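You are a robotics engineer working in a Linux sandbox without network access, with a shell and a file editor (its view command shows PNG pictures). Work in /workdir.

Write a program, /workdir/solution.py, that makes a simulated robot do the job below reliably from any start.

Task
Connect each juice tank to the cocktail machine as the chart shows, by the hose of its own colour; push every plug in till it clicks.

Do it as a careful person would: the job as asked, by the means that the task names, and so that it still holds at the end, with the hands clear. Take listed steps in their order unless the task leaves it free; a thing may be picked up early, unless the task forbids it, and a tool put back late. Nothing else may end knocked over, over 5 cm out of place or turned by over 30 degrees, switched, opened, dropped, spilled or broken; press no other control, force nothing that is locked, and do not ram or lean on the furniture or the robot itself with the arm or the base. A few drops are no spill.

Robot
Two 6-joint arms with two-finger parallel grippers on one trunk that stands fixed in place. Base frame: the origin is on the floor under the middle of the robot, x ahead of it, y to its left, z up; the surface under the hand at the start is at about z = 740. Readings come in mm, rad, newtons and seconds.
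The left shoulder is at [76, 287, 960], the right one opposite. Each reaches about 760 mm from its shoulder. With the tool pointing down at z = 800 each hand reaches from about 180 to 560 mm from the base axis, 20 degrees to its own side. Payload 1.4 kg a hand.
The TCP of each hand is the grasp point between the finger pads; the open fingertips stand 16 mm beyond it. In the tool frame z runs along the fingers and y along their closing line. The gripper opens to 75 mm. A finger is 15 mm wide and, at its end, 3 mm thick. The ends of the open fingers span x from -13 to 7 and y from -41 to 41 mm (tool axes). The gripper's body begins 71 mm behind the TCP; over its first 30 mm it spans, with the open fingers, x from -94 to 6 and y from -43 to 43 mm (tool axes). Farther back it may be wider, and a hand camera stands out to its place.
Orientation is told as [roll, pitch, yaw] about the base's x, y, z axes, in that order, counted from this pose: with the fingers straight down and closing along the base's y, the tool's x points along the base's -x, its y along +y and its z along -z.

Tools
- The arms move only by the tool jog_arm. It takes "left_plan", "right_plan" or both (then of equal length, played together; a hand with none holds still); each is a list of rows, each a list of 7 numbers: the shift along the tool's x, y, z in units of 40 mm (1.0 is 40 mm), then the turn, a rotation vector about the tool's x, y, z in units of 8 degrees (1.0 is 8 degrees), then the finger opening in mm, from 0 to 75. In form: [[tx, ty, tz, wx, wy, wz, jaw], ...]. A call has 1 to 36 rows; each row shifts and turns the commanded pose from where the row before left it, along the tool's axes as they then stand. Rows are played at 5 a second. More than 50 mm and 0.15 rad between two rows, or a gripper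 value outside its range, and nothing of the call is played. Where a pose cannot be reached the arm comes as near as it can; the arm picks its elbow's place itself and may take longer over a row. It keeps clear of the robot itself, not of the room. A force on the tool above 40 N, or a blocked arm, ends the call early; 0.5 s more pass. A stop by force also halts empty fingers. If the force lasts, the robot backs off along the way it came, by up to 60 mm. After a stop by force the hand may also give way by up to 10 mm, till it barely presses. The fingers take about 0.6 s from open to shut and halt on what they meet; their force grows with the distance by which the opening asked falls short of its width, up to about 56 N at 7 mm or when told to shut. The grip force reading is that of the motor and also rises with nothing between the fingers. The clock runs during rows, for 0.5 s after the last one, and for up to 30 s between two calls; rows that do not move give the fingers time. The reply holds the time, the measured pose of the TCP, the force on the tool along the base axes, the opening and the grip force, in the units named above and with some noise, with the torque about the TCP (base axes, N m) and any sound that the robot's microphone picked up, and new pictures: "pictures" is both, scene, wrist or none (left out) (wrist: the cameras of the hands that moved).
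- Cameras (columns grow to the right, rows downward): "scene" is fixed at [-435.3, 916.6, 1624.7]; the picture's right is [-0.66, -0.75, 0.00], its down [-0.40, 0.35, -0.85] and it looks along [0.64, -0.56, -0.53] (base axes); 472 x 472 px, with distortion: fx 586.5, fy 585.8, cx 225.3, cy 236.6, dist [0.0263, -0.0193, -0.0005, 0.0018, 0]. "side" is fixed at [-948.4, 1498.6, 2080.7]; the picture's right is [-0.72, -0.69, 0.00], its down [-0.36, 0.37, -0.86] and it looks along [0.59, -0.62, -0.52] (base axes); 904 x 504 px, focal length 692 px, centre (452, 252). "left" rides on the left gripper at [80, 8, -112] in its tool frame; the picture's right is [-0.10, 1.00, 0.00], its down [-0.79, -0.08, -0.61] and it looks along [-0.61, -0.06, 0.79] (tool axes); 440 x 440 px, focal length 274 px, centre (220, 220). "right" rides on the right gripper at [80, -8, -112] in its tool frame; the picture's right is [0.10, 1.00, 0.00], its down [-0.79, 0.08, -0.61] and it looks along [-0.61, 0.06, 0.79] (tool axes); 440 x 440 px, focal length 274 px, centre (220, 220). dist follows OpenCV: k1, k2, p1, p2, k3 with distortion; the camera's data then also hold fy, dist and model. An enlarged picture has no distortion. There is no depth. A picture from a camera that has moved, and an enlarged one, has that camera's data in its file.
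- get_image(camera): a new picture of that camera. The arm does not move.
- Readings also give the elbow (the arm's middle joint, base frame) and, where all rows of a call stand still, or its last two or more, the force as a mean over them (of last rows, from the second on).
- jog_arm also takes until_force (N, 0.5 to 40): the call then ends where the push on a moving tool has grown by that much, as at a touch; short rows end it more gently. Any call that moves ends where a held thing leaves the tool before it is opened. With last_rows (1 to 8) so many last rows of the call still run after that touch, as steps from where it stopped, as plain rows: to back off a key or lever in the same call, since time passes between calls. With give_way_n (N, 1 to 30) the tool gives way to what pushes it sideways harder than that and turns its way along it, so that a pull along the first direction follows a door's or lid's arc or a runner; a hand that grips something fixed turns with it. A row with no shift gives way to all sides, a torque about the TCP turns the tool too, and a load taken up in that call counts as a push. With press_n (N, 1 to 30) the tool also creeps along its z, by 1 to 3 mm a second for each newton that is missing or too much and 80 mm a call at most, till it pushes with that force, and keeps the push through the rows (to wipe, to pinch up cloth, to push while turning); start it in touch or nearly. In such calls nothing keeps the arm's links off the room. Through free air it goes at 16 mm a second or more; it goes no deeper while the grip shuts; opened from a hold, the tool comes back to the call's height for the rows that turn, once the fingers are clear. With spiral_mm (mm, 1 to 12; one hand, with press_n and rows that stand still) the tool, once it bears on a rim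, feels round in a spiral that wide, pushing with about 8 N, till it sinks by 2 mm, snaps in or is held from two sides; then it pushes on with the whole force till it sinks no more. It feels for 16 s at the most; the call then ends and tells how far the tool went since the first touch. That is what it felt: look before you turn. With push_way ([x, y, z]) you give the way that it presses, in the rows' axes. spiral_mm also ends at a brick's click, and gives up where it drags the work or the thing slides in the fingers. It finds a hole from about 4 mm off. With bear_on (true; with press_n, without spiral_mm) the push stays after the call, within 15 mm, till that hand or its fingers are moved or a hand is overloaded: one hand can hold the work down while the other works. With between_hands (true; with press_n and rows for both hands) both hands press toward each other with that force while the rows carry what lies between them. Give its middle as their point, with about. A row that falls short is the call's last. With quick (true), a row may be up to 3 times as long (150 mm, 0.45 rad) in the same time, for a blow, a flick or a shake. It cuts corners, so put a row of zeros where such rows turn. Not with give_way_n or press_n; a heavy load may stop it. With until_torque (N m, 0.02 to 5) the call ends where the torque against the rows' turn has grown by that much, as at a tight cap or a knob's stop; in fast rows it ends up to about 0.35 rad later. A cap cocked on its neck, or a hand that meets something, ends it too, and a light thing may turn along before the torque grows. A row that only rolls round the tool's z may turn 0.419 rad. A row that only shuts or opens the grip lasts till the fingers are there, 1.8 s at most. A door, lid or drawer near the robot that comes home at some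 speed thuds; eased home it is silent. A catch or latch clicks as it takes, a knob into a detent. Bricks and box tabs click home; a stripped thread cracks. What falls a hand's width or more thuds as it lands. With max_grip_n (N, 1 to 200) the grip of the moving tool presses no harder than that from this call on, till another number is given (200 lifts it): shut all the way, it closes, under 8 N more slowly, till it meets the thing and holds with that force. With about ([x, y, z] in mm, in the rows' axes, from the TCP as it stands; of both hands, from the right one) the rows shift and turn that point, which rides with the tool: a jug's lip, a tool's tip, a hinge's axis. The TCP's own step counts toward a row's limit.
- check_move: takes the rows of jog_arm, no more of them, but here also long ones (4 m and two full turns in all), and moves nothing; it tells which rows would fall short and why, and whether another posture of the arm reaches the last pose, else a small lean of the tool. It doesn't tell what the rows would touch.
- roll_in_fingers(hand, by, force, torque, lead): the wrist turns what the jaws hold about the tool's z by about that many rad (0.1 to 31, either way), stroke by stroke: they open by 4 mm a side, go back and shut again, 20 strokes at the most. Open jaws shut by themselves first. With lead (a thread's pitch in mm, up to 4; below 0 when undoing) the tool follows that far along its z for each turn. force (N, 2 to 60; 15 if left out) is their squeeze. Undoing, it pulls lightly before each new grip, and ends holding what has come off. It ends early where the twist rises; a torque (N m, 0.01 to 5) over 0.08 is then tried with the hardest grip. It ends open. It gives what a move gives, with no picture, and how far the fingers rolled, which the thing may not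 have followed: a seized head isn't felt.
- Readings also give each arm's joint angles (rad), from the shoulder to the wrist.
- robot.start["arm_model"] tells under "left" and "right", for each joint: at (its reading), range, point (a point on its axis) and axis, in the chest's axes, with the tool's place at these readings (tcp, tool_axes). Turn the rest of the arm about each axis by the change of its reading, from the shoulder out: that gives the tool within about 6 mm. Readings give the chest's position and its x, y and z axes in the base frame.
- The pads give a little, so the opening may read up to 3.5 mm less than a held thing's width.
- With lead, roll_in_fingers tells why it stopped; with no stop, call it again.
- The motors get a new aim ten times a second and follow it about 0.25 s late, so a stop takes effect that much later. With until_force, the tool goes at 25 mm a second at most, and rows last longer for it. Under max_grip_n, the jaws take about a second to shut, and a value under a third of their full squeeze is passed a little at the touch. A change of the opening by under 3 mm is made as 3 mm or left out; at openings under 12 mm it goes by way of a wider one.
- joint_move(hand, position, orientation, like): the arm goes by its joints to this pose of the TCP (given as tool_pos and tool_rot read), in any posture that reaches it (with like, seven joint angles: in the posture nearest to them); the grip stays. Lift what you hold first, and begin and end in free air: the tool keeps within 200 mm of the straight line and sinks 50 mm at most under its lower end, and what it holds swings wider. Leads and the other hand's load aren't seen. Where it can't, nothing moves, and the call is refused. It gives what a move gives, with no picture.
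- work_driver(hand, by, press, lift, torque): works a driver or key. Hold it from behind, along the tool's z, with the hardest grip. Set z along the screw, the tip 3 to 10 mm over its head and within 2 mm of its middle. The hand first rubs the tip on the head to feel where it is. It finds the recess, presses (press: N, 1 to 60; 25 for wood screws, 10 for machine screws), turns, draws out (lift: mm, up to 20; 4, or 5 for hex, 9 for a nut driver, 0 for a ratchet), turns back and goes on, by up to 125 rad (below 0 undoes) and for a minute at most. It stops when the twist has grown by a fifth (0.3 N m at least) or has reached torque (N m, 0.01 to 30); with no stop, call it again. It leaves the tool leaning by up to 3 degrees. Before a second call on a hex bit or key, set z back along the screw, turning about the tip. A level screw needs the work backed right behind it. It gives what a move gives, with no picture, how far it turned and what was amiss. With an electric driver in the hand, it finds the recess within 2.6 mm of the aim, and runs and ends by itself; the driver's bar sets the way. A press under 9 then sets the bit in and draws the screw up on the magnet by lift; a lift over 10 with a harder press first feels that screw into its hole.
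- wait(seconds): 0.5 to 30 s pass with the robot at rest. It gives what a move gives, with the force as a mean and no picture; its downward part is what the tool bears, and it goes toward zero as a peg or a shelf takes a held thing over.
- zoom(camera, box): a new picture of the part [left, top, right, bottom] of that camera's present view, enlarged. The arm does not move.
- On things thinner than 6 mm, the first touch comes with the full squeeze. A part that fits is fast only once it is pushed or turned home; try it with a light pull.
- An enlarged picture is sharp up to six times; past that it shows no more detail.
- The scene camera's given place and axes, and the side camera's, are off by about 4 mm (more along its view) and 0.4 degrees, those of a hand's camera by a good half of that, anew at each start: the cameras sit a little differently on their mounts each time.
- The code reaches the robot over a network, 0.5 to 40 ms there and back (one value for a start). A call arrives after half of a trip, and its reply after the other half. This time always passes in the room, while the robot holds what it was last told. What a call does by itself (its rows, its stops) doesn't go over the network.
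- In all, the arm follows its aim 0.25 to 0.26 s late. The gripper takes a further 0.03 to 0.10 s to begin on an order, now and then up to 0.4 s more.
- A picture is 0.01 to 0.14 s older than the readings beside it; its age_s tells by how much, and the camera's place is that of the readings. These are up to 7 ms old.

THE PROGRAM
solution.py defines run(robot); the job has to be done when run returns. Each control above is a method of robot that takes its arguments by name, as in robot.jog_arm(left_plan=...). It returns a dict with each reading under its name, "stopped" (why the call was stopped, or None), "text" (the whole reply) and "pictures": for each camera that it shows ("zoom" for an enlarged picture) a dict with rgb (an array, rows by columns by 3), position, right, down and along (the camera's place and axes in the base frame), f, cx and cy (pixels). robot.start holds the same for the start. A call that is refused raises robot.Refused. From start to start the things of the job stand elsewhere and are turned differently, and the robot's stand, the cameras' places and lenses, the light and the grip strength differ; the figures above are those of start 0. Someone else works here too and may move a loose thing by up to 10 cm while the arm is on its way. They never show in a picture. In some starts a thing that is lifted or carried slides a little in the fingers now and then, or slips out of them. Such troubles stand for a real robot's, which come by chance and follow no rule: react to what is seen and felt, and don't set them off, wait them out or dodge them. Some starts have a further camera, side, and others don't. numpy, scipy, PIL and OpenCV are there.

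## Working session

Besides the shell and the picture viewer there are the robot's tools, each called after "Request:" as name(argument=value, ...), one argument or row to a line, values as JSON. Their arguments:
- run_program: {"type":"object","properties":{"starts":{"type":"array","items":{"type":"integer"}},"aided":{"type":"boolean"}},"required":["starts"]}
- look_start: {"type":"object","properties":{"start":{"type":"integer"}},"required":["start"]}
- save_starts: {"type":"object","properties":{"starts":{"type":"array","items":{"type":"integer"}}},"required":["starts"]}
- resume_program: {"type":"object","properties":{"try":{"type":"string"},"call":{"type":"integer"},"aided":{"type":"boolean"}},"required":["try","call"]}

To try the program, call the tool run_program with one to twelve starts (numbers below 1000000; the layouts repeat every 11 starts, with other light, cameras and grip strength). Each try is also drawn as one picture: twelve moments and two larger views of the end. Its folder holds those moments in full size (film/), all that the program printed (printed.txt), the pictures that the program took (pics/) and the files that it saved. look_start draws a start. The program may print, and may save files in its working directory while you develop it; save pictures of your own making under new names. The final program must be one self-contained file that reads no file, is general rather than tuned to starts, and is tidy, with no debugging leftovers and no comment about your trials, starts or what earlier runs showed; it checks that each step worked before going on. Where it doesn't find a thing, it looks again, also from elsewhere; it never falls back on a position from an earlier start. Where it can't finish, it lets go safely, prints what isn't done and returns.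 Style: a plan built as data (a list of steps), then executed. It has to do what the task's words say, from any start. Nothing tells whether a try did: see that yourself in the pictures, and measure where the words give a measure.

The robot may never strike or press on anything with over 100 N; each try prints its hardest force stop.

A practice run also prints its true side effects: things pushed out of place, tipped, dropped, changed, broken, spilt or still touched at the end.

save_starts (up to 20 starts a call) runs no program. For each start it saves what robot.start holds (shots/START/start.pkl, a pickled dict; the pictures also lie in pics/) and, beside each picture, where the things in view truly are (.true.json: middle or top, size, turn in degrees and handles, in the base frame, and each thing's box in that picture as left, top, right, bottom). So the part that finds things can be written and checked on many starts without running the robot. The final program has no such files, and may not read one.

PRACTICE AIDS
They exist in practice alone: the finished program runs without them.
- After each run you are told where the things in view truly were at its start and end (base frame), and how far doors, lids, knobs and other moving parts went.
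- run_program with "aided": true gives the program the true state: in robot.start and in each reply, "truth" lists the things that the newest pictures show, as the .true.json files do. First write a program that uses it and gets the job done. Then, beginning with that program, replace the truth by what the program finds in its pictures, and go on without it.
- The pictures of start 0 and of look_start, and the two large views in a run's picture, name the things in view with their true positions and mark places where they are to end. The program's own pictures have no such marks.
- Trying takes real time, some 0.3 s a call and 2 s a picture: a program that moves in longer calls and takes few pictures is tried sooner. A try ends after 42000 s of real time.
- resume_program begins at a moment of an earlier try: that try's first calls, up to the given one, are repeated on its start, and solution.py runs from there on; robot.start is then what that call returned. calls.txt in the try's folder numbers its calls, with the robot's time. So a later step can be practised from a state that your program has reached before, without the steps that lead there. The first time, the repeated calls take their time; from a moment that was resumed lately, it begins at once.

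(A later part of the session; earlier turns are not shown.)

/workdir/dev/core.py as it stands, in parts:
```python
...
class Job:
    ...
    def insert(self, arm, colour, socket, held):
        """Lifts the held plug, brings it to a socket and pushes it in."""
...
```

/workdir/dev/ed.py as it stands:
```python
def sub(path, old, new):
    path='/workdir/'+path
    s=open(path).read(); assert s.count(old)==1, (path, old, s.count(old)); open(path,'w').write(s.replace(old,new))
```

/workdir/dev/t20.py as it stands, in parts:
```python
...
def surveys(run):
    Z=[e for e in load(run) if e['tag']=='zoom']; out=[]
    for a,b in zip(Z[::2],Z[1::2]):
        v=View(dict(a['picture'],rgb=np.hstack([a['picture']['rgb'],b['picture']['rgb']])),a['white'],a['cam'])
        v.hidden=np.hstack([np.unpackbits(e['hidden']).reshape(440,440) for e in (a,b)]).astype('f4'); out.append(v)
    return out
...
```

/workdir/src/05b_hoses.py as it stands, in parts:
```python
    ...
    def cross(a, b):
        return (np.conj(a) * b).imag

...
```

```bash
cd /workdir && cat src/05b_hoses.py src/07_arm.py src/dbg.py build.sh
```

```text
# ---------------------------------------------------------------- loose hoses
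# Places on the table are complex numbers here: x + iy.

def place_of(pose):
    return complex(*pose[:2, 3])


def table_pixels(view, places):
    return view.project(np.stack([places.real, places.imag, np.full(places.shape, 6.0)], -1))


def trace(plug, length):
    """The likeliest course of the hose that leaves a plug, and how well the picture shows it."""
    view, bends = plug.view, np.radians([0, 5, -5, 12, -12, 24, -24])
    own = cv2.GaussianBlur(view.mask(plug.colour).astype(np.float32), (0, 0), 3)
    layer = np.maximum(own, np.float32(UNSEEN) * view.coloured)
    axis = complex(*plug.pose[:2, 0]) * np.arange(0, -CRIMP_END, PACE)
    courses, scores = place_of(plug.pose) + np.array([-axis, axis]), np.zeros(2)
    while courses.shape[1] * PACE <= length:
        ways = np.outer(courses[:, -1] - courses[:, -2], np.exp(1j * bends))
        places = courses[:, -1:] + ways
        pixels = table_pixels(view, places)
        gains = np.where(view.shows(pixels), sample(layer, pixels), UNSEEN) - 2 * bends ** 2
        scores, places, ways = (scores[:, None] + gains).ravel(), places.ravel(), ways.ravel()
        order = np.argsort(-scores)
        cells = (places / 2).round() + 1000 * ways.round()
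        kept = order[np.sort(np.unique(cells[order], return_index=True)[1])[:600]]
        courses, scores = np.c_[courses[kept // len(bends)], places[kept]], scores[kept]
    return courses[0], scores[0] / courses.shape[1]


def find_hoses(view, colours):
    """The hoses that can be followed from one plug to the other."""
    for colour in colours:
        plugs = sorted(find_plugs(view, colour), key=lambda plug: -plug.sure)[:2]
        traces = [trace(plug, HOSE_LENGTH / 2 - 2 * PACE if plugs[1:] else HOSE_LENGTH) for plug in plugs]
        view.scores = getattr(view, "scores", {}) | {colour: [round(float(s), 2) for _, s in traces]}  # DBG
        if sum(score for _, score in traces) > 0.7:
            course = np.concatenate([course[::way] for (course, _), way in zip(traces, (1, -1))])
            pixels = table_pixels(view, course[:-1, None] + np.outer(np.diff(course), np.linspace(0, 1, 9)))
            strength = sample(view.layer(colour), pixels)
            usual = median_filter(strength.max(1), 9).clip(0.5 * np.median(strength) + 0.01)
            level = minimum_filter(strength.min(1), 3) / usual
            yield Hose(colour, course, np.where(view.shows(pixels).all(1), level, np.nan))


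def crossings(first, second):
    """For each piece of two lines: 1 or -1 if the second crosses to the left or right, else 0."""
    def cross(a, b):
        return (np.conj(a) * b).imag

    along, across, gap = np.diff(first)[:, None], np.diff(second), second[:-1] - first[:-1, None]
    area = cross(along, across) + 1e-9
    shares = np.array([cross(gap, across), cross(gap, along)]) / area
    return np.sign(area) * ((shares >= 0) & (shares < 1)).all(0)


def twists(first, second):
    """How many half turns two hoses make round each other, or one round itself.

    Each hose is thought to go on straight to the machine. There, and where it is hidden, a
    crossing counts the way that helps.
    """
    lines = [np.r_[1j * hose.course[0].imag, hose.course, 1j * hose.course[-1].imag] for hose in (first, second)]
    signs = crossings(*lines)
    if first is second:
        signs = np.triu(signs, 2)
    over = np.sign(np.subtract.outer(*(np.r_[np.nan, hose.level, np.nan] for hose in (first, second))))
    turns = (signs * over)[signs != 0]
    return max(abs(np.nansum(turns)) - np.isnan(turns).sum(), len(turns) % 2)


def disorder(hose, others, lane):
    """How badly a hose lies: tangled, or on the inner side of where its lane begins."""
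    sign, inner = lane
    ends, flanks = np.sort(sign * hose.course[[[0, -1], [20, -21]]].imag)
    lacks = inner + np.array([0, ROOM]) - np.minimum(ends, flanks + 45)
    return 200 * sum(twists(hose, other) for other in others + [hose]) + \
        (lacks[0] > 0) * (25 + 0.5 * lacks)[lacks > 0].sum()


# ---------------------------------------------------------------- the arms

def find_fingertip(brightness, expected):
    """The pixel of a finger's dark point against the table, near the expected one, or None."""
    steps = np.arange(-24, 24.1, 0.5)
    pixels = expected + np.stack(np.meshgrid(steps, steps), -1)
    patch = sample(brightness, pixels)
    table, finger = np.median(patch[:16]), np.percentile(patch[-16:], 20)
    labels = cv2.connectedComponents((patch < (table + finger) / 2).astype(np.uint8))[1]
    foot = labels[-16:].ravel()
    dark = labels == np.bincount(foot, foot > 0).argmax()
    top = dark.any(1).argmax()
    if finger > 0.75 * table or not 2 < top < 74 or not 18 < dark[top + 20].sum() < 36:
        return None
    return pixels[top, 0] + [np.nonzero(dark[top:top + 3])[1].mean() / 2, -0.25]


def clears_machine(pose):
    """Whether the hand is clear of the machine and the tanks in this pose."""
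    x, y, z = carry(pose, HAND_CORNERS).T
    return ((x < -2) | (z > np.where(np.abs(y) < 140, 90, 175))).all()


class Kinematics:
    """Where the tool and the camera are for given joint readings, learned from pictures.

    What is learned: the robot's stand (0-5), the joints' offsets (6-11), their sag (12-15) and
    the camera's turn on its mount (16-18).
    """

    def __init__(self, start, side):
        model, chest = start["arm_model"][side], np.array(start["chest position"])
        self.rest = np.array(model["at"])[JOINTS]
        self.limits = np.array(model["range"])[JOINTS]
        self.axes = unit(np.array(model["axis"])[JOINTS])
        self.points = np.array(model["point"])[JOINTS] + chest
        self.tool = frame(model["tcp"] + chest,
                          Rotation.from_matrix(np.array(model["tool_axes"]).T).as_matrix())
        picture = start["pictures"][side]
        axes = np.array([picture[key] for key in ("right", "down", "along")]).T
        camera = frame(picture["position"], Rotation.from_matrix(axes).as_matrix())
        self.mount = self.given_mount = np.linalg.inv(self.tool) @ camera
        self.forget()

    def forget(self):
        self.learned = np.zeros(19)
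        self.doubt = np.diag(np.r_[30, 45, 3, np.radians([0.3, 0.3, 4] + [2.0] * 5 + [3.0]),
                                   0.01, 0.01, 0.01, 0.01, np.radians([0.4] * 3)] ** 2)
        self.local = np.eye(4)

    def chain(self, joints):
        """The tool's pose as the robot reads it, and the joints' axes and points."""
        link, axes, points = np.eye(4), [], []
        for axis, point, angle in zip(self.axes, self.points, joints - self.rest):
            axes.append(link[:3, :3] @ axis)
            points.append(carry(link, point))
            rotation = turn(axis * angle)
            link = link @ frame(point - rotation @ point, rotation)
        return link @ self.tool, np.array(axes), np.array(points)

    def modelled(self, joints, learned):
        tool, axes, points = self.chain(joints)
        weight = np.cross(carry(tool, (-40, 0, -120)) - points, (0, 0, -1)) / 250
        sag = np.r_[0, learned[12:16], 0] * (weight * axes).sum(1)
        machine = frame((470, 0, 740)) @ twist(learned[:6])
        return np.linalg.inv(machine) @ self.chain(joints + learned[6:12] + sag)[0]

    def pose(self, joints):
        return self.local @ self.modelled(joints, self.learned)

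    def camera(self, joints, learned):
        return self.modelled(joints, learned) @ self.mount @ frame(axes=turn(learned[16:]))

    def eye(self):
        """The camera's frame in the tool's."""
        return self.mount @ frame(axes=turn(self.learned[16:]))

    def find_mount(self, views, opening):
        """Learns where the camera sits, from the open fingers' tips in pictures of the table."""
        tips = (FINGERTIP + [0, opening / 2, 0]) * [[1, 1, 1], [1, -1, 1]]
        tips, view = carry(np.linalg.inv(self.given_mount), tips), views[0]
        stack = np.sort([view.grey + view.chroma for view in views], axis=0)
        for brightness in stack[[-2, -1, len(stack) // 2]]:
            seen = [find_fingertip(brightness, pixel) for pixel in view.pixels(tips)]
            if any(pixel is None for pixel in seen):
                continue
            gaps, jacobian = slopes(lambda x: (view.pixels(tips - x) - seen).ravel(), np.zeros(3))
            error = -np.linalg.lstsq(jacobian, gaps, rcond=None)[0]
            print("  mount", error, gaps + jacobian @ error)  # DBG
            if np.abs(gaps + jacobian @ error).max() < 1.0 and np.abs(error).max() < 14:
                self.mount = self.given_mount @ frame(error)
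                return True
        return False

    def correct(self, view, joints):
        """Finds the pose of a new picture and learns from it; tells whether that worked."""
        view.pose = guess = self.camera(joints, self.learned)
        jacobian = slopes(lambda p: between(guess, self.camera(joints, p)), self.learned)[1]
        slack = spread(1.0, 0.25)
        information = locate(view, jacobian @ self.doubt @ jacobian.T + slack)
        if information is None:
            view.pose = self.local @ guess
            return False
        noise = slack + np.linalg.inv(information + np.linalg.inv(spread(100, 30)))
        learned = self.learned
        for _ in range(2):
            gap, jacobian = slopes(lambda p: between(view.pose, self.camera(joints, p)), learned)
            gain = self.doubt @ jacobian.T @ np.linalg.inv(jacobian @ self.doubt @ jacobian.T + noise)
            learned = self.learned - gain @ (gap + jacobian @ (self.learned - learned))
        self.learned, self.doubt = learned, self.doubt - gain @ jacobian @ self.doubt
        self.local = view.pose @ np.linalg.inv(self.camera(joints, learned))
        view.surprise = between(guess, view.pose)  # DBG
        return True

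    def joints_at(self, tool, joints):
        """The joint angles, close to these, that belong to a pose as the robot reads it."""
        for _ in range(4):
            joints = joints + np.linalg.solve(self.jacobian(joints), between(self.chain(joints)[0], tool))
        return joints

    def solve(self, target, joints):
        """The readings at which the tool has the target pose, or None if out of reach."""
        scale = np.r_[1, 1, 1, 200, 200, 200]
        for _ in range(40):
            gap = between(self.pose(joints), target) * scale
            if np.abs(gap).max() < 0.02:
                inside = (joints > self.limits[:, 0] + 0.04) & (joints < self.limits[:, 1] - 0.04)
                return joints if inside.all() else None
            jacobian = self.jacobian(joints) * scale[:, None]
            step = np.linalg.solve(jacobian.T @ jacobian + np.eye(6), jacobian.T @ gap)
            joints = joints + step * min(1, 0.3 / np.abs(step).max())
        return None

    def jacobian(self, joints):
        """The tool's twist, in its own axes, for each joint's turn."""
        tool, axes, points = self.chain(joints)
        return np.c_[np.cross(axes, tool[:3, 3] - points) @ tool[:3, :3], axes @ tool[:3, :3]].T


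class Arm:
    """One arm with its gripper and its camera."""

    def __init__(self, robot, side):
        self.robot, self.side, self.sign = robot, side, 1 if side == "left" else -1
        self.kinematics = Kinematics(robot.start, side)
        self.take(robot.start)
        self.aim = self.tool  # the commanded pose, in the robot's own terms
        self.lead = np.zeros(6)  # by how much each joint is commanded beyond its goal
        self.jaw = WIDE
        self.offsets = [np.array([0.0, 0.6])]  # where, in y and z, seated plugs seemed off their sockets

    def reading(self, name):
        return self.reply[f"{self.side}_{name}"]

    def take(self, reply):
        """Notes the readings of a reply; the tool's pose is told more finely than the joints."""
        self.reply = reply
        axes = Rotation.from_euler("xyz", self.reading("tool_rot")).as_matrix() @ TOOL_DOWN
        self.tool = frame(self.reading("tool_pos"), axes)
        rough = np.array(self.reading("joint angles"))[JOINTS]
        self.joints = self.kinematics.joints_at(self.tool, rough)

    @property
    def pose(self):
        return self.kinematics.pose(self.joints)

    @property
    def force(self):
        """The force on the tool."""
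        return np.array(self.reply.get(f"{self.side}_mean force", self.reading("contact_force")))

    def mirrored(self, position, yaw, pitch):
        """This hand's version of a pose that is told for the left one."""
        return hand_pose(np.multiply(position, (1, self.sign, 1)), self.sign * yaw, pitch)

    def joints_for(self, pose, near=None):
        joints = self.kinematics.solve(pose, self.joints if near is None else near)
        if joints is None:
            raise Trouble(f"the {self.side} arm can't reach {pose[:3, 3].round()}")
        return joints

    def path_through(self, poses):
        path = [self.joints]
        for pose in poses:
            path.append(self.joints_for(pose, path[-1]))
        return path

    def rows_for(self, path, step):
        """Rows that lead the commanded pose through these joint angles in straight lines."""
        rows, here = [], self.aim
        for joints, stride in zip(path, np.broadcast_to(step, len(path))):
            aim = self.kinematics.chain(joints)[0]
            whole = between(here, aim)
            count = int(max(np.linalg.norm(whole[:3]), 330 * np.linalg.norm(whole[3:])) / stride) + 1
            poses = [here @ twist(whole * i / count) for i in range(count + 1)]
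            for part in map(between, poses, poses[1:]):
                rows.append([*part[:3] / 40, *np.degrees(part[3:]) / 8, self.jaw])
            here = aim
        return np.array(rows).tolist()

    def still(self, count):
        return [[0, 0, 0, 0, 0, 0, self.jaw]] * count

    def play(self, rows):
        self.take(self.robot.jog_arm(**{f"{self.side}_plan": rows}))
        note("jog", self, rows=rows)  # DBG

    def steer(self, path, step, rest=1):
        """Plays the commanded pose through these joint angles; tells whether nothing stopped it."""
        rows = self.rows_for(path, step) + self.still(rest)
        self.aim = self.kinematics.chain(path[-1])[0]
        self.heard = ""
        for first in range(0, len(rows), 36):
            self.play(rows[first:first + 36])
            self.heard += str(self.reply.get("heard", ""))
            if self.reply["stopped"] or "out of reach" in self.reply["text"]:
                print("   STOP", self.reply["stopped"], self.reply["text"].split("\n")[-1])  # DBG
                self.relax()
                return False
        return True

    def relax(self):
        """Makes the pose at which the arm stands its commanded pose."""
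        self.aim = self.tool
        with suppress(self.robot.Refused):
            self.take(self.robot.joint_move(hand=self.side, position=self.reading("tool_pos"),
                                            orientation=self.reading("tool_rot"),
                                            like=self.reading("joint angles")))
        note("relax", self)  # DBG

    def reaches(self, *poses):
        """Whether the arm could go through these poses, clear of the machine and of itself."""
        try:
            rows = self.rows_for(self.path_through(poses)[1:], 150)
        except Trouble:
            return False
        return all(map(clears_machine, poses)) and "every row is in reach" in \
            self.robot.check_move(**{f"{self.side}_plan": rows})["text"]

    def move(self, *poses, step=30.0):
        """Goes through the poses, aiming beyond each by what the joints trail."""
        path = np.array(self.path_through(poses))
        leads = FRICTION * np.clip(np.diff(path, axis=0) / 0.005, -1, 1)
        self.lead = leads[-1]
        if not self.steer(path[1:] + leads, step, 2):
            raise Trouble(f"the {self.side} arm was stopped on its way")

    def glide(self, pose, run_up, point, tolerance):
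        """Brings a point of the tool exactly to its place in a pose.

        The joints stick in small steps, but a longer stroke ends alike each time: so the stroke
        from run_up away is repeated, each time aimed off by what the last one missed.
        """
        _, far, goal = self.path_through([shifted(pose, *run_up), pose])
        slack = FRICTION * np.sign(goal - far)
        self.lead = slack.copy()
        for gain in (0.75, 0.5, 0.4, 0.3, 0.3, 0.3, 0.3, 0.3):
            if not self.steer([far - slack, far + self.lead, goal + self.lead], [20, 20, 5]):
                raise Trouble(f"the {self.side} arm was stopped near its goal")
            miss = carry(self.pose, point) - carry(pose, point)
            note("miss", miss=miss)  # DBG
            if (np.abs(miss) < tolerance).all() or np.linalg.norm(miss) > 15:
                break
            self.lead += self.joints_for(shifted(pose, *-gain * miss), goal) - goal
        if np.abs(miss).max() > 5:
            raise Trouble(f"the {self.side} hand is held off its goal by {miss.round()} mm")

    def go_on(self, pose, step):
        """Continues the last stroke to this pose."""
        if not self.steer([self.joints_for(pose) + self.lead], step):
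            raise Trouble(f"the {self.side} arm was stopped at {self.pose[:3, 3].round()}")

    def push(self, pose, point, force, most):
        """In this pose, presses a point of the tool on with a force, by loading each soft joint."""
        own = pose[:3, :3].T @ force
        torques = self.kinematics.jacobian(self.joints).T @ np.r_[own, np.cross(point, own)]
        goal, load = self.joints_for(pose) + self.lead, torques / STIFFNESS
        while np.abs(goal + load - self.joints).max() > most and np.abs(load).max() > 0.01:
            load *= 0.99
        return self.steer([goal + load], 25 if most <= MOST_LEAD else 45, 3)

    def set_jaw(self, width):
        self.jaw = float(width)
        self.play(self.still(3))

    def grasp(self, hand, held, grip):
        """Comes down to a pose and shuts the fingers; returns the plug's frame in the tool's."""
        self.jaw = grip.jaw
        self.glide(shifted(hand, z=22), 9 * hand[:3, 1] + [0, 0, 18], PINCH, (2.0, 1.5, 2.0))
        self.go_on(hand, 6)
        show("  down", self, between(hand, self.pose)[:3], self.pose[2, 3] - hand[2, 3])  # DBG
        high = self.pose[2, 3] - hand[2, 3]
        if high > 1.5 and self.force[2] < 5:
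            self.go_on(shifted(hand, z=-min(high, 4)), 6)
            show("  lower", self, between(hand, self.pose)[:3], self.pose[2, 3] - hand[2, 3])  # DBG
        if self.force[2] > 7:
            self.relax()
        held = np.linalg.inv(self.pose) @ hand @ held
        held[1, 3] = 0.0
        shut, least, most = (0, 14, 17.5) if grip.along > -BODY_HALF else (3, 3.5, 12)
        self.set_jaw(shut)
        show("  shut", self)  # DBG
        if not least < self.reading("opening") < most:
            raise Trouble("the fingers didn't close on the plug")
        return held

    def lift(self, held, height):
        """Draws a held plug off the machine, and up to this height if it is lower."""
        x, _, z = (self.pose @ held)[:3, 3]
        back, up = min(0, -50 - x), max(height - z, 5)
        self.move(shifted(self.pose, back / 2, 0, min(up, 10)), shifted(self.pose, back, 0, up), step=15)
        show("  lifted", self)  # DBG

    def lay(self, held, goal):
        """Carries a held plug level to a place on the table, and lets go of it there."""
        down = goal @ np.linalg.inv(upright(held))
        self.move(shifted(down, z=self.pose[2, 3] - down[2, 3]), shifted(down, z=2), step=12)
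        show("  laid", self)  # DBG
        self.let_go()

    def rise(self, height=110.0):
        """Draws the empty hand up: a little backward at first, or else as it can."""
        for back, aside in [(15, 0), (0, 0), (-10, 40)]:
            pose = self.pose
            if pose[2, 3] > height - 15:
                return
            first = shifted(pose, *-back * pose[:2, 2], 28)
            with suppress(Trouble):
                self.move(*[first] * (not aside),
                          shifted(first, 0, self.sign * aside, height - first[2, 3]), step=20)

    def let_go(self):
        self.set_jaw(max(self.jaw, OPEN))
        self.rise()

    def photograph(self):
        """A picture of the hand camera at rest, with the fingers marked in it."""
        self.take(self.robot.wait(seconds=0.5))
        picture = self.robot.get_image(camera=self.side)["pictures"][self.side]
        view = View(picture, pose=self.pose @ self.kinematics.eye())
        self.hide_fingers(view)
        note("look", self, view=view, picture=picture)  # DBG
        return view

    def look(self, hidden=()):
        """A picture whose pose is corrected by the machine's front, where that shows.

        Plugs with the frames in hidden may stand between the camera and the machine.
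        """
        view = self.photograph()
        for plug in hidden:
            view.hide(carry(np.linalg.inv(view.pose) @ plug, PLUG_HULL))
        view.located = self.kinematics.correct(view, self.joints)
        LOG[-1].update(cam=view.pose, located=view.located, pose=self.pose)  # DBG
        return view

    def zoom(self, view, point, times):
        """An enlarged picture round a point, from the pose of the view just taken."""
        half = view.size / times / 2
        middle = np.clip(view.project(point) + 0.5, half, view.size - half)
        box = np.r_[middle - half, middle + half].round().astype(int).tolist()
        picture = self.robot.zoom(camera=self.side, box=box)["pictures"]["zoom"]
        close = View(picture, view.white, view.pose)
        self.hide_fingers(close)
        note("zoom", self, view=close, picture=picture)  # DBG
        return close

    def hide_fingers(self, view):
        inverse, gap = np.linalg.inv(self.kinematics.eye()), self.reading("opening") / 2
        for sign in (1, -1):
            corners = [(x, sign * (gap + y), z) for x, y, z in
                       [(-12, -0.3, 16), (7, 0.5, 16.5), (7, 4.5, 16.5), (10, -0.3, -5),
                        (10, -0.3, -71), (10, 27, -71), (-50, -0.3, -71), (-50, 27, -71)]]
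            view.hide(carry(inverse, corners))
        view.hide(carry(inverse, [(x, y, z) for x in (10, -90) for y in (-60, 60)
                                  for z in (-62, -100)]))


import pickle, time, os
LOG=[]; T0=time.time()
import builtins,sys
_F=[]
def print(*a):
    if not _F: return builtins.print(*a)
    builtins.print(*a,file=_F[0],flush=True)
    if str(a[0]).startswith(('Not done','FAILED')): builtins.print(*a)
np.set_printoptions(suppress=True,linewidth=170,precision=2)
class Abort(Exception): pass
MAXCALLS=1200
def note(tag,arm=None,**kw):
    if arm is not None and arm.robot._n>MAXCALLS: raise Abort
    d=dict(tag=tag,wall=time.time()-T0,**kw)
    if arm is not None:
        d.update(side=arm.side,reply={k:v for k,v in arm.reply.items() if k!='pictures'},aim=arm.aim.copy(),pose=arm.pose,joints=arm.joints,jaw=arm.jaw,learned=arm.kinematics.learned.copy(),eye=arm.kinematics.eye(),n=getattr(arm.robot,'_n',None))
    if 'view' in d:
        v=d.pop('view'); d['cam']=v.pose.copy(); d['white']=v.white; d['located']=getattr(v,'located',None); d['surprise']=getattr(v,'surprise',None)
        if not hasattr(v,'marks'): v.marks=[]
        d['_view']=v; d['hidden']=np.packbits(v.hidden>0)
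    if 'picture' in d:
        d['picture']=dict(d['picture']); d['picture']['jpg']=cv2.imencode('.jpg',np.ascontiguousarray(d['picture'].pop('rgb')[...,::-1]),[cv2.IMWRITE_JPEG_QUALITY,96,cv2.IMWRITE_JPEG_SAMPLING_FACTOR,cv2.IMWRITE_JPEG_SAMPLING_FACTOR_444])[1]
    LOG.append(d)
    for e in [e for e in LOG if '_view' in e][:-6]: e['marks']=e.pop('_view').marks
def dump():
    for e in LOG:
        if '_view' in e: e['marks']=e.pop('_view').marks
    pickle.dump(LOG,open('log.pkl','wb'))
def run(robot):
    LOG.append(dict(tag='start',start=robot.start)); _F.append(open('dbg.txt','w'))
    try: main(robot)
    except Abort: builtins.print('ABORTED at call',robot._n)
    finally: dump(); print('wall',round(time.time()-T0))
def show(tag,a,*extra):
    p=a.pose; r=a.reply
    print(tag,'n%d'%a.robot._n,p[:3,3].round(1),'p%.0f'%np.degrees(np.arctan2(np.hypot(p[0,2],p[1,2]),-p[2,2])),'F',a.force.round(0),'o',a.reading('opening'),*[e.round(1) if hasattr(e,'round') else e for e in extra])
#!/bin/bash
# usage: build.sh [experiment.py]
cd /workdir
cat src/0*.py > dev/core.py; cat src/dbg.py >> dev/core.py
if [ -n "$1" ]; then cat dev/core.py $1 > solution.py; else sed 's/^def run(robot):$/def main(robot):/' src/0*.py > solution.py; cat src/dbg.py >> solution.py; fi
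```

```bash
cd /workdir && cat src/05_plugs.py && cat dev/t20.py dev/t21.py dev/t17.py && ls runs 2>/dev/null | tail -5; ls
```

```text
# ---------------------------------------------------------------- plugs

AHEAD = np.array([1.0, 0.0, 0.0])
NOSE = NOSE_END * AHEAD
PLUG_HULL = np.vstack([along * AHEAD + radius * circle(12) for along, radius in
                       [(BODY_HALF, 9.7), (-BODY_HALF, 9.7), (-40, 5)]])


def plug_outline(colour, wanted):
    """The outline of a plug's coloured body: its "flanks" and its "front" and "rear" rims."""

    def outline(eye):
        distance = max(np.hypot(eye[1], eye[2]), 1e-3)
        near = eye * [0, 1, 1] / distance
        aside = np.cross(AHEAD, near)
        parts = []
        stations = [(s, 8.35) for s in (11.5, 9, -9.5, -12)] + [(s, 7.5) for s in (5, 2, -1, -4)]
        for along, radius in stations if "flanks" in wanted and distance > 30 else []:
            lean = radius / distance
            for sign in (1, -1):
                out = near * lean + sign * aside * np.sqrt(1 - lean ** 2)
                parts.append((along * AHEAD + radius * out, AHEAD, out))
        for end in [end for end, name in [(1, "front"), (-1, "rear")] if name in wanted]:
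            facing = eye[0] * end > BODY_HALF
            steep = distance > 0.8 * abs(eye[0])
            angles = ([-72, -60, 60, 72] if steep else [-75, -60, -45, -30, 30, 45, 60, 75]) \
                if facing else np.linspace(-56, 56, 9)
            for angle in np.radians(angles):
                out = (-near if facing else near) * np.cos(angle) + aside * np.sin(angle)
                parts.append((end * BODY_HALF * AHEAD + 8.05 * out, np.cross(AHEAD, out), end * AHEAD))
        return (*map(np.array, zip(*parts)), np.full(len(parts), colour))

    return outline


def plug_pose(base, x):
    """A plug's frame, shifted by x[:3] and swung about its own y and z by x[3:]."""
    return base @ twist(np.r_[x[:3], 0, x[3:]])


def plug_marks(view, middles, directions, along, across, toward):
    """The pixels of marks on plugs: along the axis, across it and toward the camera, in mm."""
    sight = view.pose[:3, 3] - middles
    aside = unit(np.cross(directions, sight))
    near = np.cross(aside, directions)
    grid = np.array([(a, b, toward) for a in along for b in across])
    axes = np.stack([directions, aside, near], -2)
    return view.project(middles[..., None, :] + grid @ axes)


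def plug_likeness(view, colour, middles, directions):
    """How well the colour fills the bodies of plugs that lie so, and how well it ends there."""
    mask = view.mask(colour).astype(np.float32)

    def share(*marks):
        return sample(mask, plug_marks(view, middles, directions, *marks)).mean(-1)

    body = share(np.linspace(-12, 12, 9), (-6, -3, 0, 3, 6), 0)
    flanks = share(np.linspace(-11, 11, 6), (-10.5, 10.5), 0)
    ends = share((20, 23, 26), (-2, 2), 4) + share((-17, -20, -23), (-3, 0, 3), 5.5)
    return body - 0.25 * flanks - 0.25 * ends


def nose_evidence(view, colour, pose):
    """Above zero if the plug points the way its frame does: nose ahead, hose behind."""
    mask, evidence = view.mask(colour).astype(np.float32), 0.0
    for sign in (1, -1):
        def marks(*where):
            return plug_marks(view, pose[:3, 3], sign * pose[:3, 0], *where)

        shaft = sample(view.grey, marks(np.arange(17, 28, 0.5), (-1.5, 0, 1.5), 3.8)).reshape(-1, 3).mean(1)
        ring = max(min(shaft[:i].max(), shaft[i:].max()) - shaft[i] for i in range(7, 16))
        hose = sample(mask, marks((-27, -29, -31, -33), np.arange(-4, 5), 2)).reshape(4, -1).max(1).mean()
        evidence += sign * (min(2 * ring, 1.0) + 0.8 * hose)
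    return evidence


def fit_plug(view, colour, guesses, doubt, reaches, wanted=("flanks", "front", "rear")):
    """The pose of a plug near the first guess, or else another, and the share of its outline that fits."""
    inverse = np.linalg.inv(view.pose)
    covariance = np.diag(np.r_[doubt[:3], np.radians(doubt[3:])] ** 2)
    results = []
    for guess in guesses:
        x, _, shown, fits = fit_outline(view, lambda x: inverse @ plug_pose(guess, x),
                                        plug_outline(colour, wanted), covariance, reaches)
        share = fits.sum() / max(shown.sum(), 0.7 * len(shown), 7.5 * len(wanted))
        results.append((share - 0.15 * bool(results), plug_pose(guess, x), share))
        if results[0][0] > 0.75:
            break
    return max(results, key=lambda result: result[0])[1:]


def find_plugs(view, colour):
    """The plugs of a colour, taken to lie on the table."""
    mask = (view.mask(colour) & (view.hidden < 0.5)).astype(np.uint8)
    mask = cv2.morphologyEx(mask, cv2.MORPH_CLOSE, np.ones((3, 3)))
    thickness = cv2.distanceTransform(mask, cv2.DIST_L2, 5)
    pixels = np.argwhere(thickness > 2.5)[:, ::-1].astype(float)
    if not len(pixels):
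        return []
    places = view.at_height(pixels, BODY_RADIUS)
    scale = view.f / np.maximum((places - view.pose[:3, 3]) @ view.pose[:3, 2], 1)
    width = sample(thickness, pixels) / scale
    places = places[(width > 5.2) & (width < 16) & (places[:, 0] < -8) & (places[:, 0] > -300)
                    & (np.abs(places[:, 1]) < 600) & (scale > 0.55)]
    if not len(places):
        return []
    places = np.unique((places / [1.5, 1.5, 0.5]).round(), axis=0) * [1.5, 1.5, 0.5]
    yaws = np.arange(0, 360, 8)
    directions = np.array([heading(yaw)[:, 0] for yaw in yaws])
    middles, directions = np.broadcast_arrays(places[:, None], directions[None])
    scores = plug_likeness(view, colour, middles, directions)
    plugs = []
    while scores.max() > 0.6 and len(plugs) < 6:
        i, j = np.unravel_index(scores.argmax(), scores.shape)
        reach = 3.0 * view.f / np.linalg.norm(places[i] - view.pose[:3, 3])
        pose, fit = fit_plug(view, colour, [frame(places[i], heading(yaws[j]))], (4, 4, 1.0, 3, 12),
                             (max(reach, 3), max(reach / 2, 2.5), 2))
        evidence = nose_evidence(view, colour, pose)
        if evidence < 0:
            pose = pose @ frame(axes=heading(180))
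        scores[np.linalg.norm(places - places[i], axis=1) < 9] = 0
        if fit > 0.5 and all(np.linalg.norm(pose[:3, 3] - other.pose[:3, 3]) > 13 for other in plugs):
            plugs.append(Plug(colour, pose, fit * min(1.0, 0.5 + abs(evidence)), view))
            scores[np.linalg.norm(places - pose[:3, 3], axis=1) < 12] = 0
    return plugs


import sys,time
sys.path.insert(0,'/workdir/dev')
from lv import load
from core import *
def surveys(run):
    Z=[e for e in load(run) if e['tag']=='zoom']; out=[]
    for a,b in zip(Z[::2],Z[1::2]):
        v=View(dict(a['picture'],rgb=np.hstack([a['picture']['rgb'],b['picture']['rgb']])),a['white'],a['cam'])
        v.hidden=np.hstack([np.unpackbits(e['hidden']).reshape(440,440) for e in (a,b)]).astype('f4'); out.append(v)
    return out
if __name__=='__main__':
    ims=[surveys(f'021_{s}')[i].raw[::-1,::-1,::-1] for s,i in [(0,0),(1,1),(3,2),(4,1)]]
    cv2.imwrite('/workdir/tmp/a.png',np.vstack([np.hstack(ims[:2]),np.hstack(ims[2:])]))
import sys,time
sys.path.insert(0,'/workdir/dev')
from t20 import *
from itertools import combinations_with_replacement as cwr
def paint(v,H):
    im=v.raw[...,::-1].copy()
    for h in H:
        px=table_pixels(v,h.course).round().astype(int)
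        for a,b,l in zip(px,px[1:],h.level): cv2.line(im,tuple(a.tolist()),tuple(b.tolist()),(255,255,255) if l>.7 else (0,0,0) if l<=.7 else (255,0,255),1)
    return im
def describe(H):
    out=[]
    for a,b in cwr(H,2):
        S=crossings(a.course,b.course); S=np.triu(S,2) if a is b else S
        if S.any() or twists(a,b): out.append(f"{a.colour[0]}{b.colour[0]}={twists(a,b):.0f}"+''.join(f"({a.level[i]:.2f},{b.level[j]:.2f})" for i,j in np.argwhere(S)).replace('0.','.'))
    return ' '.join(out)
if __name__=='__main__':
  ims={}
  for s in (0,1,3,4,6,8):
    for i,v in enumerate(surveys(f'021_{s}')):
        H=list(find_hoses(v,HUES)); ims[s,i]=paint(v,H)[::-1,::-1]
        print(s,i,''.join(h.colour[0] for h in H),describe(H),[(c[0],x) for c,x in v.scores.items() if len(x)==1])
  ims=[ims[k] for k in [(6,1),(8,0),(8,2),(1,1)]]
  cv2.imwrite('/workdir/tmp/a.png',np.vstack([np.hstack(ims[:2]),np.hstack(ims[2:])]))
import sys,re,time
sys.path.insert(0,'/workdir/dev')
from lv import load
from core import *
def mk(e):
    v=View(e['picture'],e['white'],e['cam']); v.hidden=np.unpackbits(e['hidden']).reshape(v.grey.shape).astype('f4'); return v
if __name__=='__main__':
  for s,pairs in {2:[(451,455),(465,469)],3:[(582,586),(596,600)],4:[(465,469)],10:[(475,479)]}.items():
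    L=load(f'017_{s}'); P={e['n']:e for e in L if e['tag']=='look'}
    for a,b in pairs:
        plug=find_plugs(mk(P[a]),'red')[0]
        sight = plug.view.pose[:3, 3] - plug.pose[:3, 3]
        guesses = [shifted(plug.pose, *sight * lift / sight[2]) @ frame(axes=heading(0, rise)) for lift in range(0, 50, 6) for rise in (0, -20, 20)]
        t=time.time(); pose,fit=fit_plug(mk(P[b]),'red',guesses,(3,3,2,6,6),(8,4,2.5,2)); print(s,pose[:3,3],round(yaw_of(pose)),round(np.degrees(pose[2,0])),round(fit,2),round(time.time()-t,1),covered(plug,['orange']))
  F=[]
  for s in range(11):
    L=load(f'017_{s}')
    for e in L:
        if e['tag']=='zoom' and e['jaw']<5:
            v=mk(e); held=take_hold(frame((0,0,9)),next(grips(np.eye(4),BY_BODY)))[1]; ex=e['pose']@held
            c=max(HUES,key=lambda c:sample(cv2.blur(v.mask(c).astype('f4'),(41,41)),v.project(carry(ex,-14*AHEAD))[None])[0])
            guesses = [ex @ frame((0, 0, z), heading(0, rise)) for z in (0, 4, -4) for rise in (0, -14, 14)]
            plug, fit = fit_plug(v, c, guesses, (3, 2, 3, 6, 2), (24, 12, 6, 3), ("front", "rear"))
            old,f0=fit_plug(v, c, guesses[:1], (3, 2, 3, 6, 2), (24, 12, 6, 3))
            d=carry(plug,NOSE)-carry(old,NOSE); F.append(np.r_[fit,d])
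            if fit<.75 or np.abs(d[1:]).max()>.5: print(s,e['n'],c,round(fit,2),round(f0,2),d,between(ex,plug)*[1,1,1,57,57,57])
  print(np.median(F,0))
021_start1
021_start3
021_start4
021_start6
021_start8
build.sh
dev
pics
runs
shots
solution.py
src
start0
tmp
```

```bash
cd /workdir && cat dev/k.sh dev/s.sh dev/lv.py dev/multi.py dev/pick.py dev/top.py dev/ed.py; ls dev
```

```text
#!/bin/bash
# key lines only: k.sh RUN_START from to width
f=/workdir/runs/${1/_/_start}/dbg.txt
grep -n "" $f | sed -n "${2:-1},${3:-9999}p" | grep "STEP c\|sweep\|Trying\|shift\|held\|FAILED\|STOP.*force\|hover\|gap" | sed "s/[(),']//g; s/  */ /g; s/\[ /[/g; s/ \]/]/g; s/ True.*//; s/Trying again/!!/; s/connect //" | cut -c1-${4:-100}
#!/bin/bash
# compact view of a dbg.txt: s.sh file from to
sed -n "${2:-1},${3:-9999}p" $1 | grep -v "^  shut\|^  touch\|^  aimed\|^  push 8\|^  push 15\|^  tanks\|^  chart" | sed "s/[(),']//g; s/  */ /g; s/\[ /[/g; s/ \]/]/g; s/ 1\.0\b/ ./g" | cut -c1-${4:-150}
import sys,pickle,glob,cv2,numpy as np
sys.path.insert(0,'/workdir/dev')
from mont import mont
def load(run):
    d=sorted(glob.glob(f'/workdir/runs/{run}*' if '_' not in run else f'/workdir/runs/{run.replace("_","_start")}'))[-1]; L=pickle.load(open(d+'/log.pkl','rb'))
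    for i,e in enumerate(L):
        e['i']=i
        if 'jpg' in e.get('picture',{}): e['picture']['rgb']=cv2.imdecode(e['picture'].pop('jpg'),1)[...,::-1].copy()
    return L
def draw(e,scale=1,marks=True):
    im=e['picture']['rgb'][...,::-1].copy(); im=cv2.resize(im,None,fx=scale,fy=scale,interpolation=cv2.INTER_CUBIC)
    if marks:
        if 'hidden' in e and marks>1:
            h=np.unpackbits(e['hidden']).reshape(e['picture']['rgb'].shape[:2]); h=cv2.resize(h,im.shape[1::-1],interpolation=0)
            cv2.drawContours(im,cv2.findContours(h,1,1)[0],-1,(255,0,255),1)
        for px,ok in e.get('marks',[]):
            for (x,y),o in zip(px,ok): cv2.circle(im,(int((x+.5)*scale*16-8),int((y+.5)*scale*16-8)),12,(255,255,0) if o else (255,0,255),-1,cv2.LINE_AA,4)
    im=im[::-1,::-1].copy(); cv2.putText(im,f"{e.get('i','')} {e['tag']} n{e.get('n')}",(3,14),0,.5,(0,255,255),1)
    return im
if __name__=='__main__':
    L=load(sys.argv[1])
    for i,e in enumerate(L): e['i']=i
    P=[e for e in L if 'picture' in e]
    cols,size,marks=map(int,sys.argv[2:5])
    sel=eval(sys.argv[5]) if len(sys.argv)>5 else P
    if isinstance(sel[0],int): sel=[L[i] for i in sel]
    mont([draw(e,size/440,marks) for e in sel],'/workdir/tmp/a.png',cols,size)
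# multi.py RUN "starts" cols size "regex of STEP line" [offset]: the first picture(s) after a STEP line
import sys,re
sys.path.insert(0,'/workdir/dev')
from lv import *
run,starts,cols,size,pat=sys.argv[1],eval(sys.argv[2]),int(sys.argv[3]),int(sys.argv[4]),sys.argv[5]
offs=eval(sys.argv[6]) if len(sys.argv)>6 else [0]
ims=[]
for s in starts:
    t=open(f'/workdir/runs/{run}_start{s}/dbg.txt').read()
    m=re.search(pat+r'.*call (\d+)',t)
    if not m: continue
    P=[e for e in load(f'{run}_{s}') if e['tag']=='look' and e['n']>int(m[1])]
    for o in offs:
        im=draw(P[o],size/440,0); cv2.putText(im,f's{s}',(3,34),0,.6,(0,255,255),2); ims.append(im)
mont(ims,'/workdir/tmp/a.png',cols,size)
# pick.py cols size RUN_START:n,n,n ...  -> first look at or after call n
import sys
sys.path.insert(0,'/workdir/dev')
from lv import *
cols,size=int(sys.argv[1]),int(sys.argv[2]); ims=[]
for a in sys.argv[3:]:
    r,ns=a.split(':'); L=load(r)
    for n in ns.split(','):
        tag='zoom' if n.endswith('z') else 'look'; n=int(n.rstrip('z'))
        P=[e for e in L if e['tag']==tag and e['n']>=n] or [e for e in L if e['tag']==tag][-1:]
        im=draw(P[0],size/440,0); cv2.putText(im,r,(3,34),0,.6,(0,255,255),2); ims.append(im)
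mont(ims,'/workdir/tmp/a.png',cols,size)
# top.py RUN_START "[(n0,n1),...]" : top-down mosaics of the looks between those calls
import sys
sys.path.insert(0,'/workdir/dev')
from lv import *
def top(P,yr=(520,-520),xr=(10,-300),res=1.0):
    Y,X=np.meshgrid(np.arange(yr[0],yr[1],-res),np.arange(xr[0],xr[1],-res)); W=np.stack([X,Y,np.full_like(X,6.),np.ones_like(X)],-1)
    out=np.zeros(X.shape+(3,),np.uint8); best=np.zeros(X.shape)
    for e in P:
        p=e['picture']; c=W@np.linalg.inv(e['cam']).T; z=np.maximum(c[...,2],1)
        u=(p['f']*c[...,0]/z+p['cx']-.5).astype('f4'); v=(p['f']*c[...,1]/z+p['cy']-.5).astype('f4')
        h=cv2.dilate(np.unpackbits(e['hidden']).reshape(p['rgb'].shape[:2]),np.ones((9,9)))
        ok=(u>1)&(u<438)&(v>1)&(v<438)&(cv2.remap(h,u,v,0)==0)
        q=ok*e['cam'][2,3]/np.linalg.norm(c[...,:3],axis=-1)**2
        m=q>best; out[m]=cv2.remap(p['rgb'],u,v,1)[...,::-1][m]; best[m]=q[m]
    return out
if __name__=='__main__':
    ims=[]
    for s in eval(sys.argv[2]):
        L=load(f'{sys.argv[1]}_{s}')
        for a,b in eval(sys.argv[3]):
            im=top([e for e in L if e['tag']=='look' and a<=e['n']<=b and e['cam'][2,3]>200 and e.get('located')],res=1.25); cv2.putText(im,f's{s} {a}-{b}',(3,240),0,.5,(0,255,255),1); ims.append(im)
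    cv2.imwrite('/workdir/tmp/a.png',np.vstack(ims))
def sub(path, old, new):
    path='/workdir/'+path
    s=open(path).read(); assert s.count(old)==1, (path, old, s.count(old)); open(path,'w').write(s.replace(old,new))
ba.py
ba2.py
base0.py
core.py
e1.py
e2.py
e3.py
e4.py
e5.py
e6.py
ed.py
ex.py
feat.py
k.sh
kin.py
lv.py
mont.py
multi.py
pick.py
s.sh
t1.py
t10.py
t11.py
t12.py
t13.py
t14.py
t15.py
t16.py
t17.py
t18.py
t19.py
t2.py
t20.py
t21.py
t3.py
t4.py
t5.py
t6.py
t7.py
t8.py
t9.py
top.py
```

```bash
cd /workdir && python3 - <<'E'
import sys
sys.path.insert(0,'dev')
from ed import sub
sub('src/05b_hoses.py','''    area = cross(along, across) + 1e-9
    shares = np.array([cross(gap, across), cross(gap, along)]) / area
    return np.sign(area) * ((shares >= 0) & (shares < 1)).all(0)''','''    area = cross(along, across)
    shares = np.array([cross(gap, across), cross(gap, along)]) * np.sign(area)
    return np.sign(area) * ((shares >= 0) & (shares < np.abs(area) - 1e-6)).all(0)''')
E
./build.sh; python3 dev/t21.py | cut -c1-200 | head -20; python3 - <<'E'
import sys
sys.path.insert(0,'/workdir/dev')
from t20 import *
ims=[np.hstack([cv2.resize(v.raw[::-1,::-1,::-1],None,fx=.6,fy=.6,interpolation=cv2.INTER_AREA) for v in surveys(f'021_{s}')]) for s in (0,1,3,4,6,8)]
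cv2.imwrite('/workdir/tmp/a.png',np.vstack(ims))
E
```

```text
0 0 gro ro=2(.93,.00)(.00,.96) [('g', [0.77])]
0 1 roybp rr=1(.91,.91) ro=2(.00,.95)(.85,.00) yb=0(.94,.00)(.91,.00) pp=1(.00,nan) [('b', [0.79])]
0 2 oybp oo=0(.96,.98)(nan,nan) yb=0(.95,.00)(.94,.00) [('p', [0.77])]
1 0 groy ro=0(.95,.00)(.89,.00) oy=0(.01,.94)(.01,.90) yy=1(.86,.92) []
1 1 roybp rr=1(nan,.00) ro=0(.93,.00)(.92,.00) oy=0(.01,.95)(.01,.94) yy=1(.96,.74) [('y', [0.84])]
1 2 ybp yy=3(.54,.55)(.97,.97)(.88,.88)(.97,.91)(.94,.89)(.93,.93)(.93,.64) [('o', [0.45]), ('p', [0.76])]
3 0 gro  [('y', [0.34])]
3 1 roybp bp=2(.00,.95)(.93,.00) []
3 2 oybp bp=2(.00,.88)(.90,.00) []
4 0 gro  [('g', [0.76]), ('y', [0.33])]
4 1 roybp yb=0(.00,.93)(.00,.97) yp=0(.88,.00)(.91,.00) bp=2(.00,.89)(.93,.00) [('b', [0.77])]
4 2 oybp oo=1(nan,.00) yb=0(.00,.91)(.00,.94) yp=0(.95,.00)(.97,.00) bp=2(.96,.00)(.00,.91) []
6 0 groy oy=1(.01,.03) [('g', [0.74])]
6 1 oybp oy=1(.01,.95) yb=0(.94,.00) [('r', [0.53])]
6 2 oybp oo=0(.93,.90)(.93,.91) oy=1(.01,.95) yb=0(.95,.00) []
8 0 gro rr=1(.73,.88) [('y', [0.5])]
8 1 roybp rr=0(.94,.97)(.96,.97)(.84,.86)(.88,.91) bp=1(.00,.89) [('p', [0.74])]
8 2 ybp bp=1(.00,.95) [('o', [0.38])]
```

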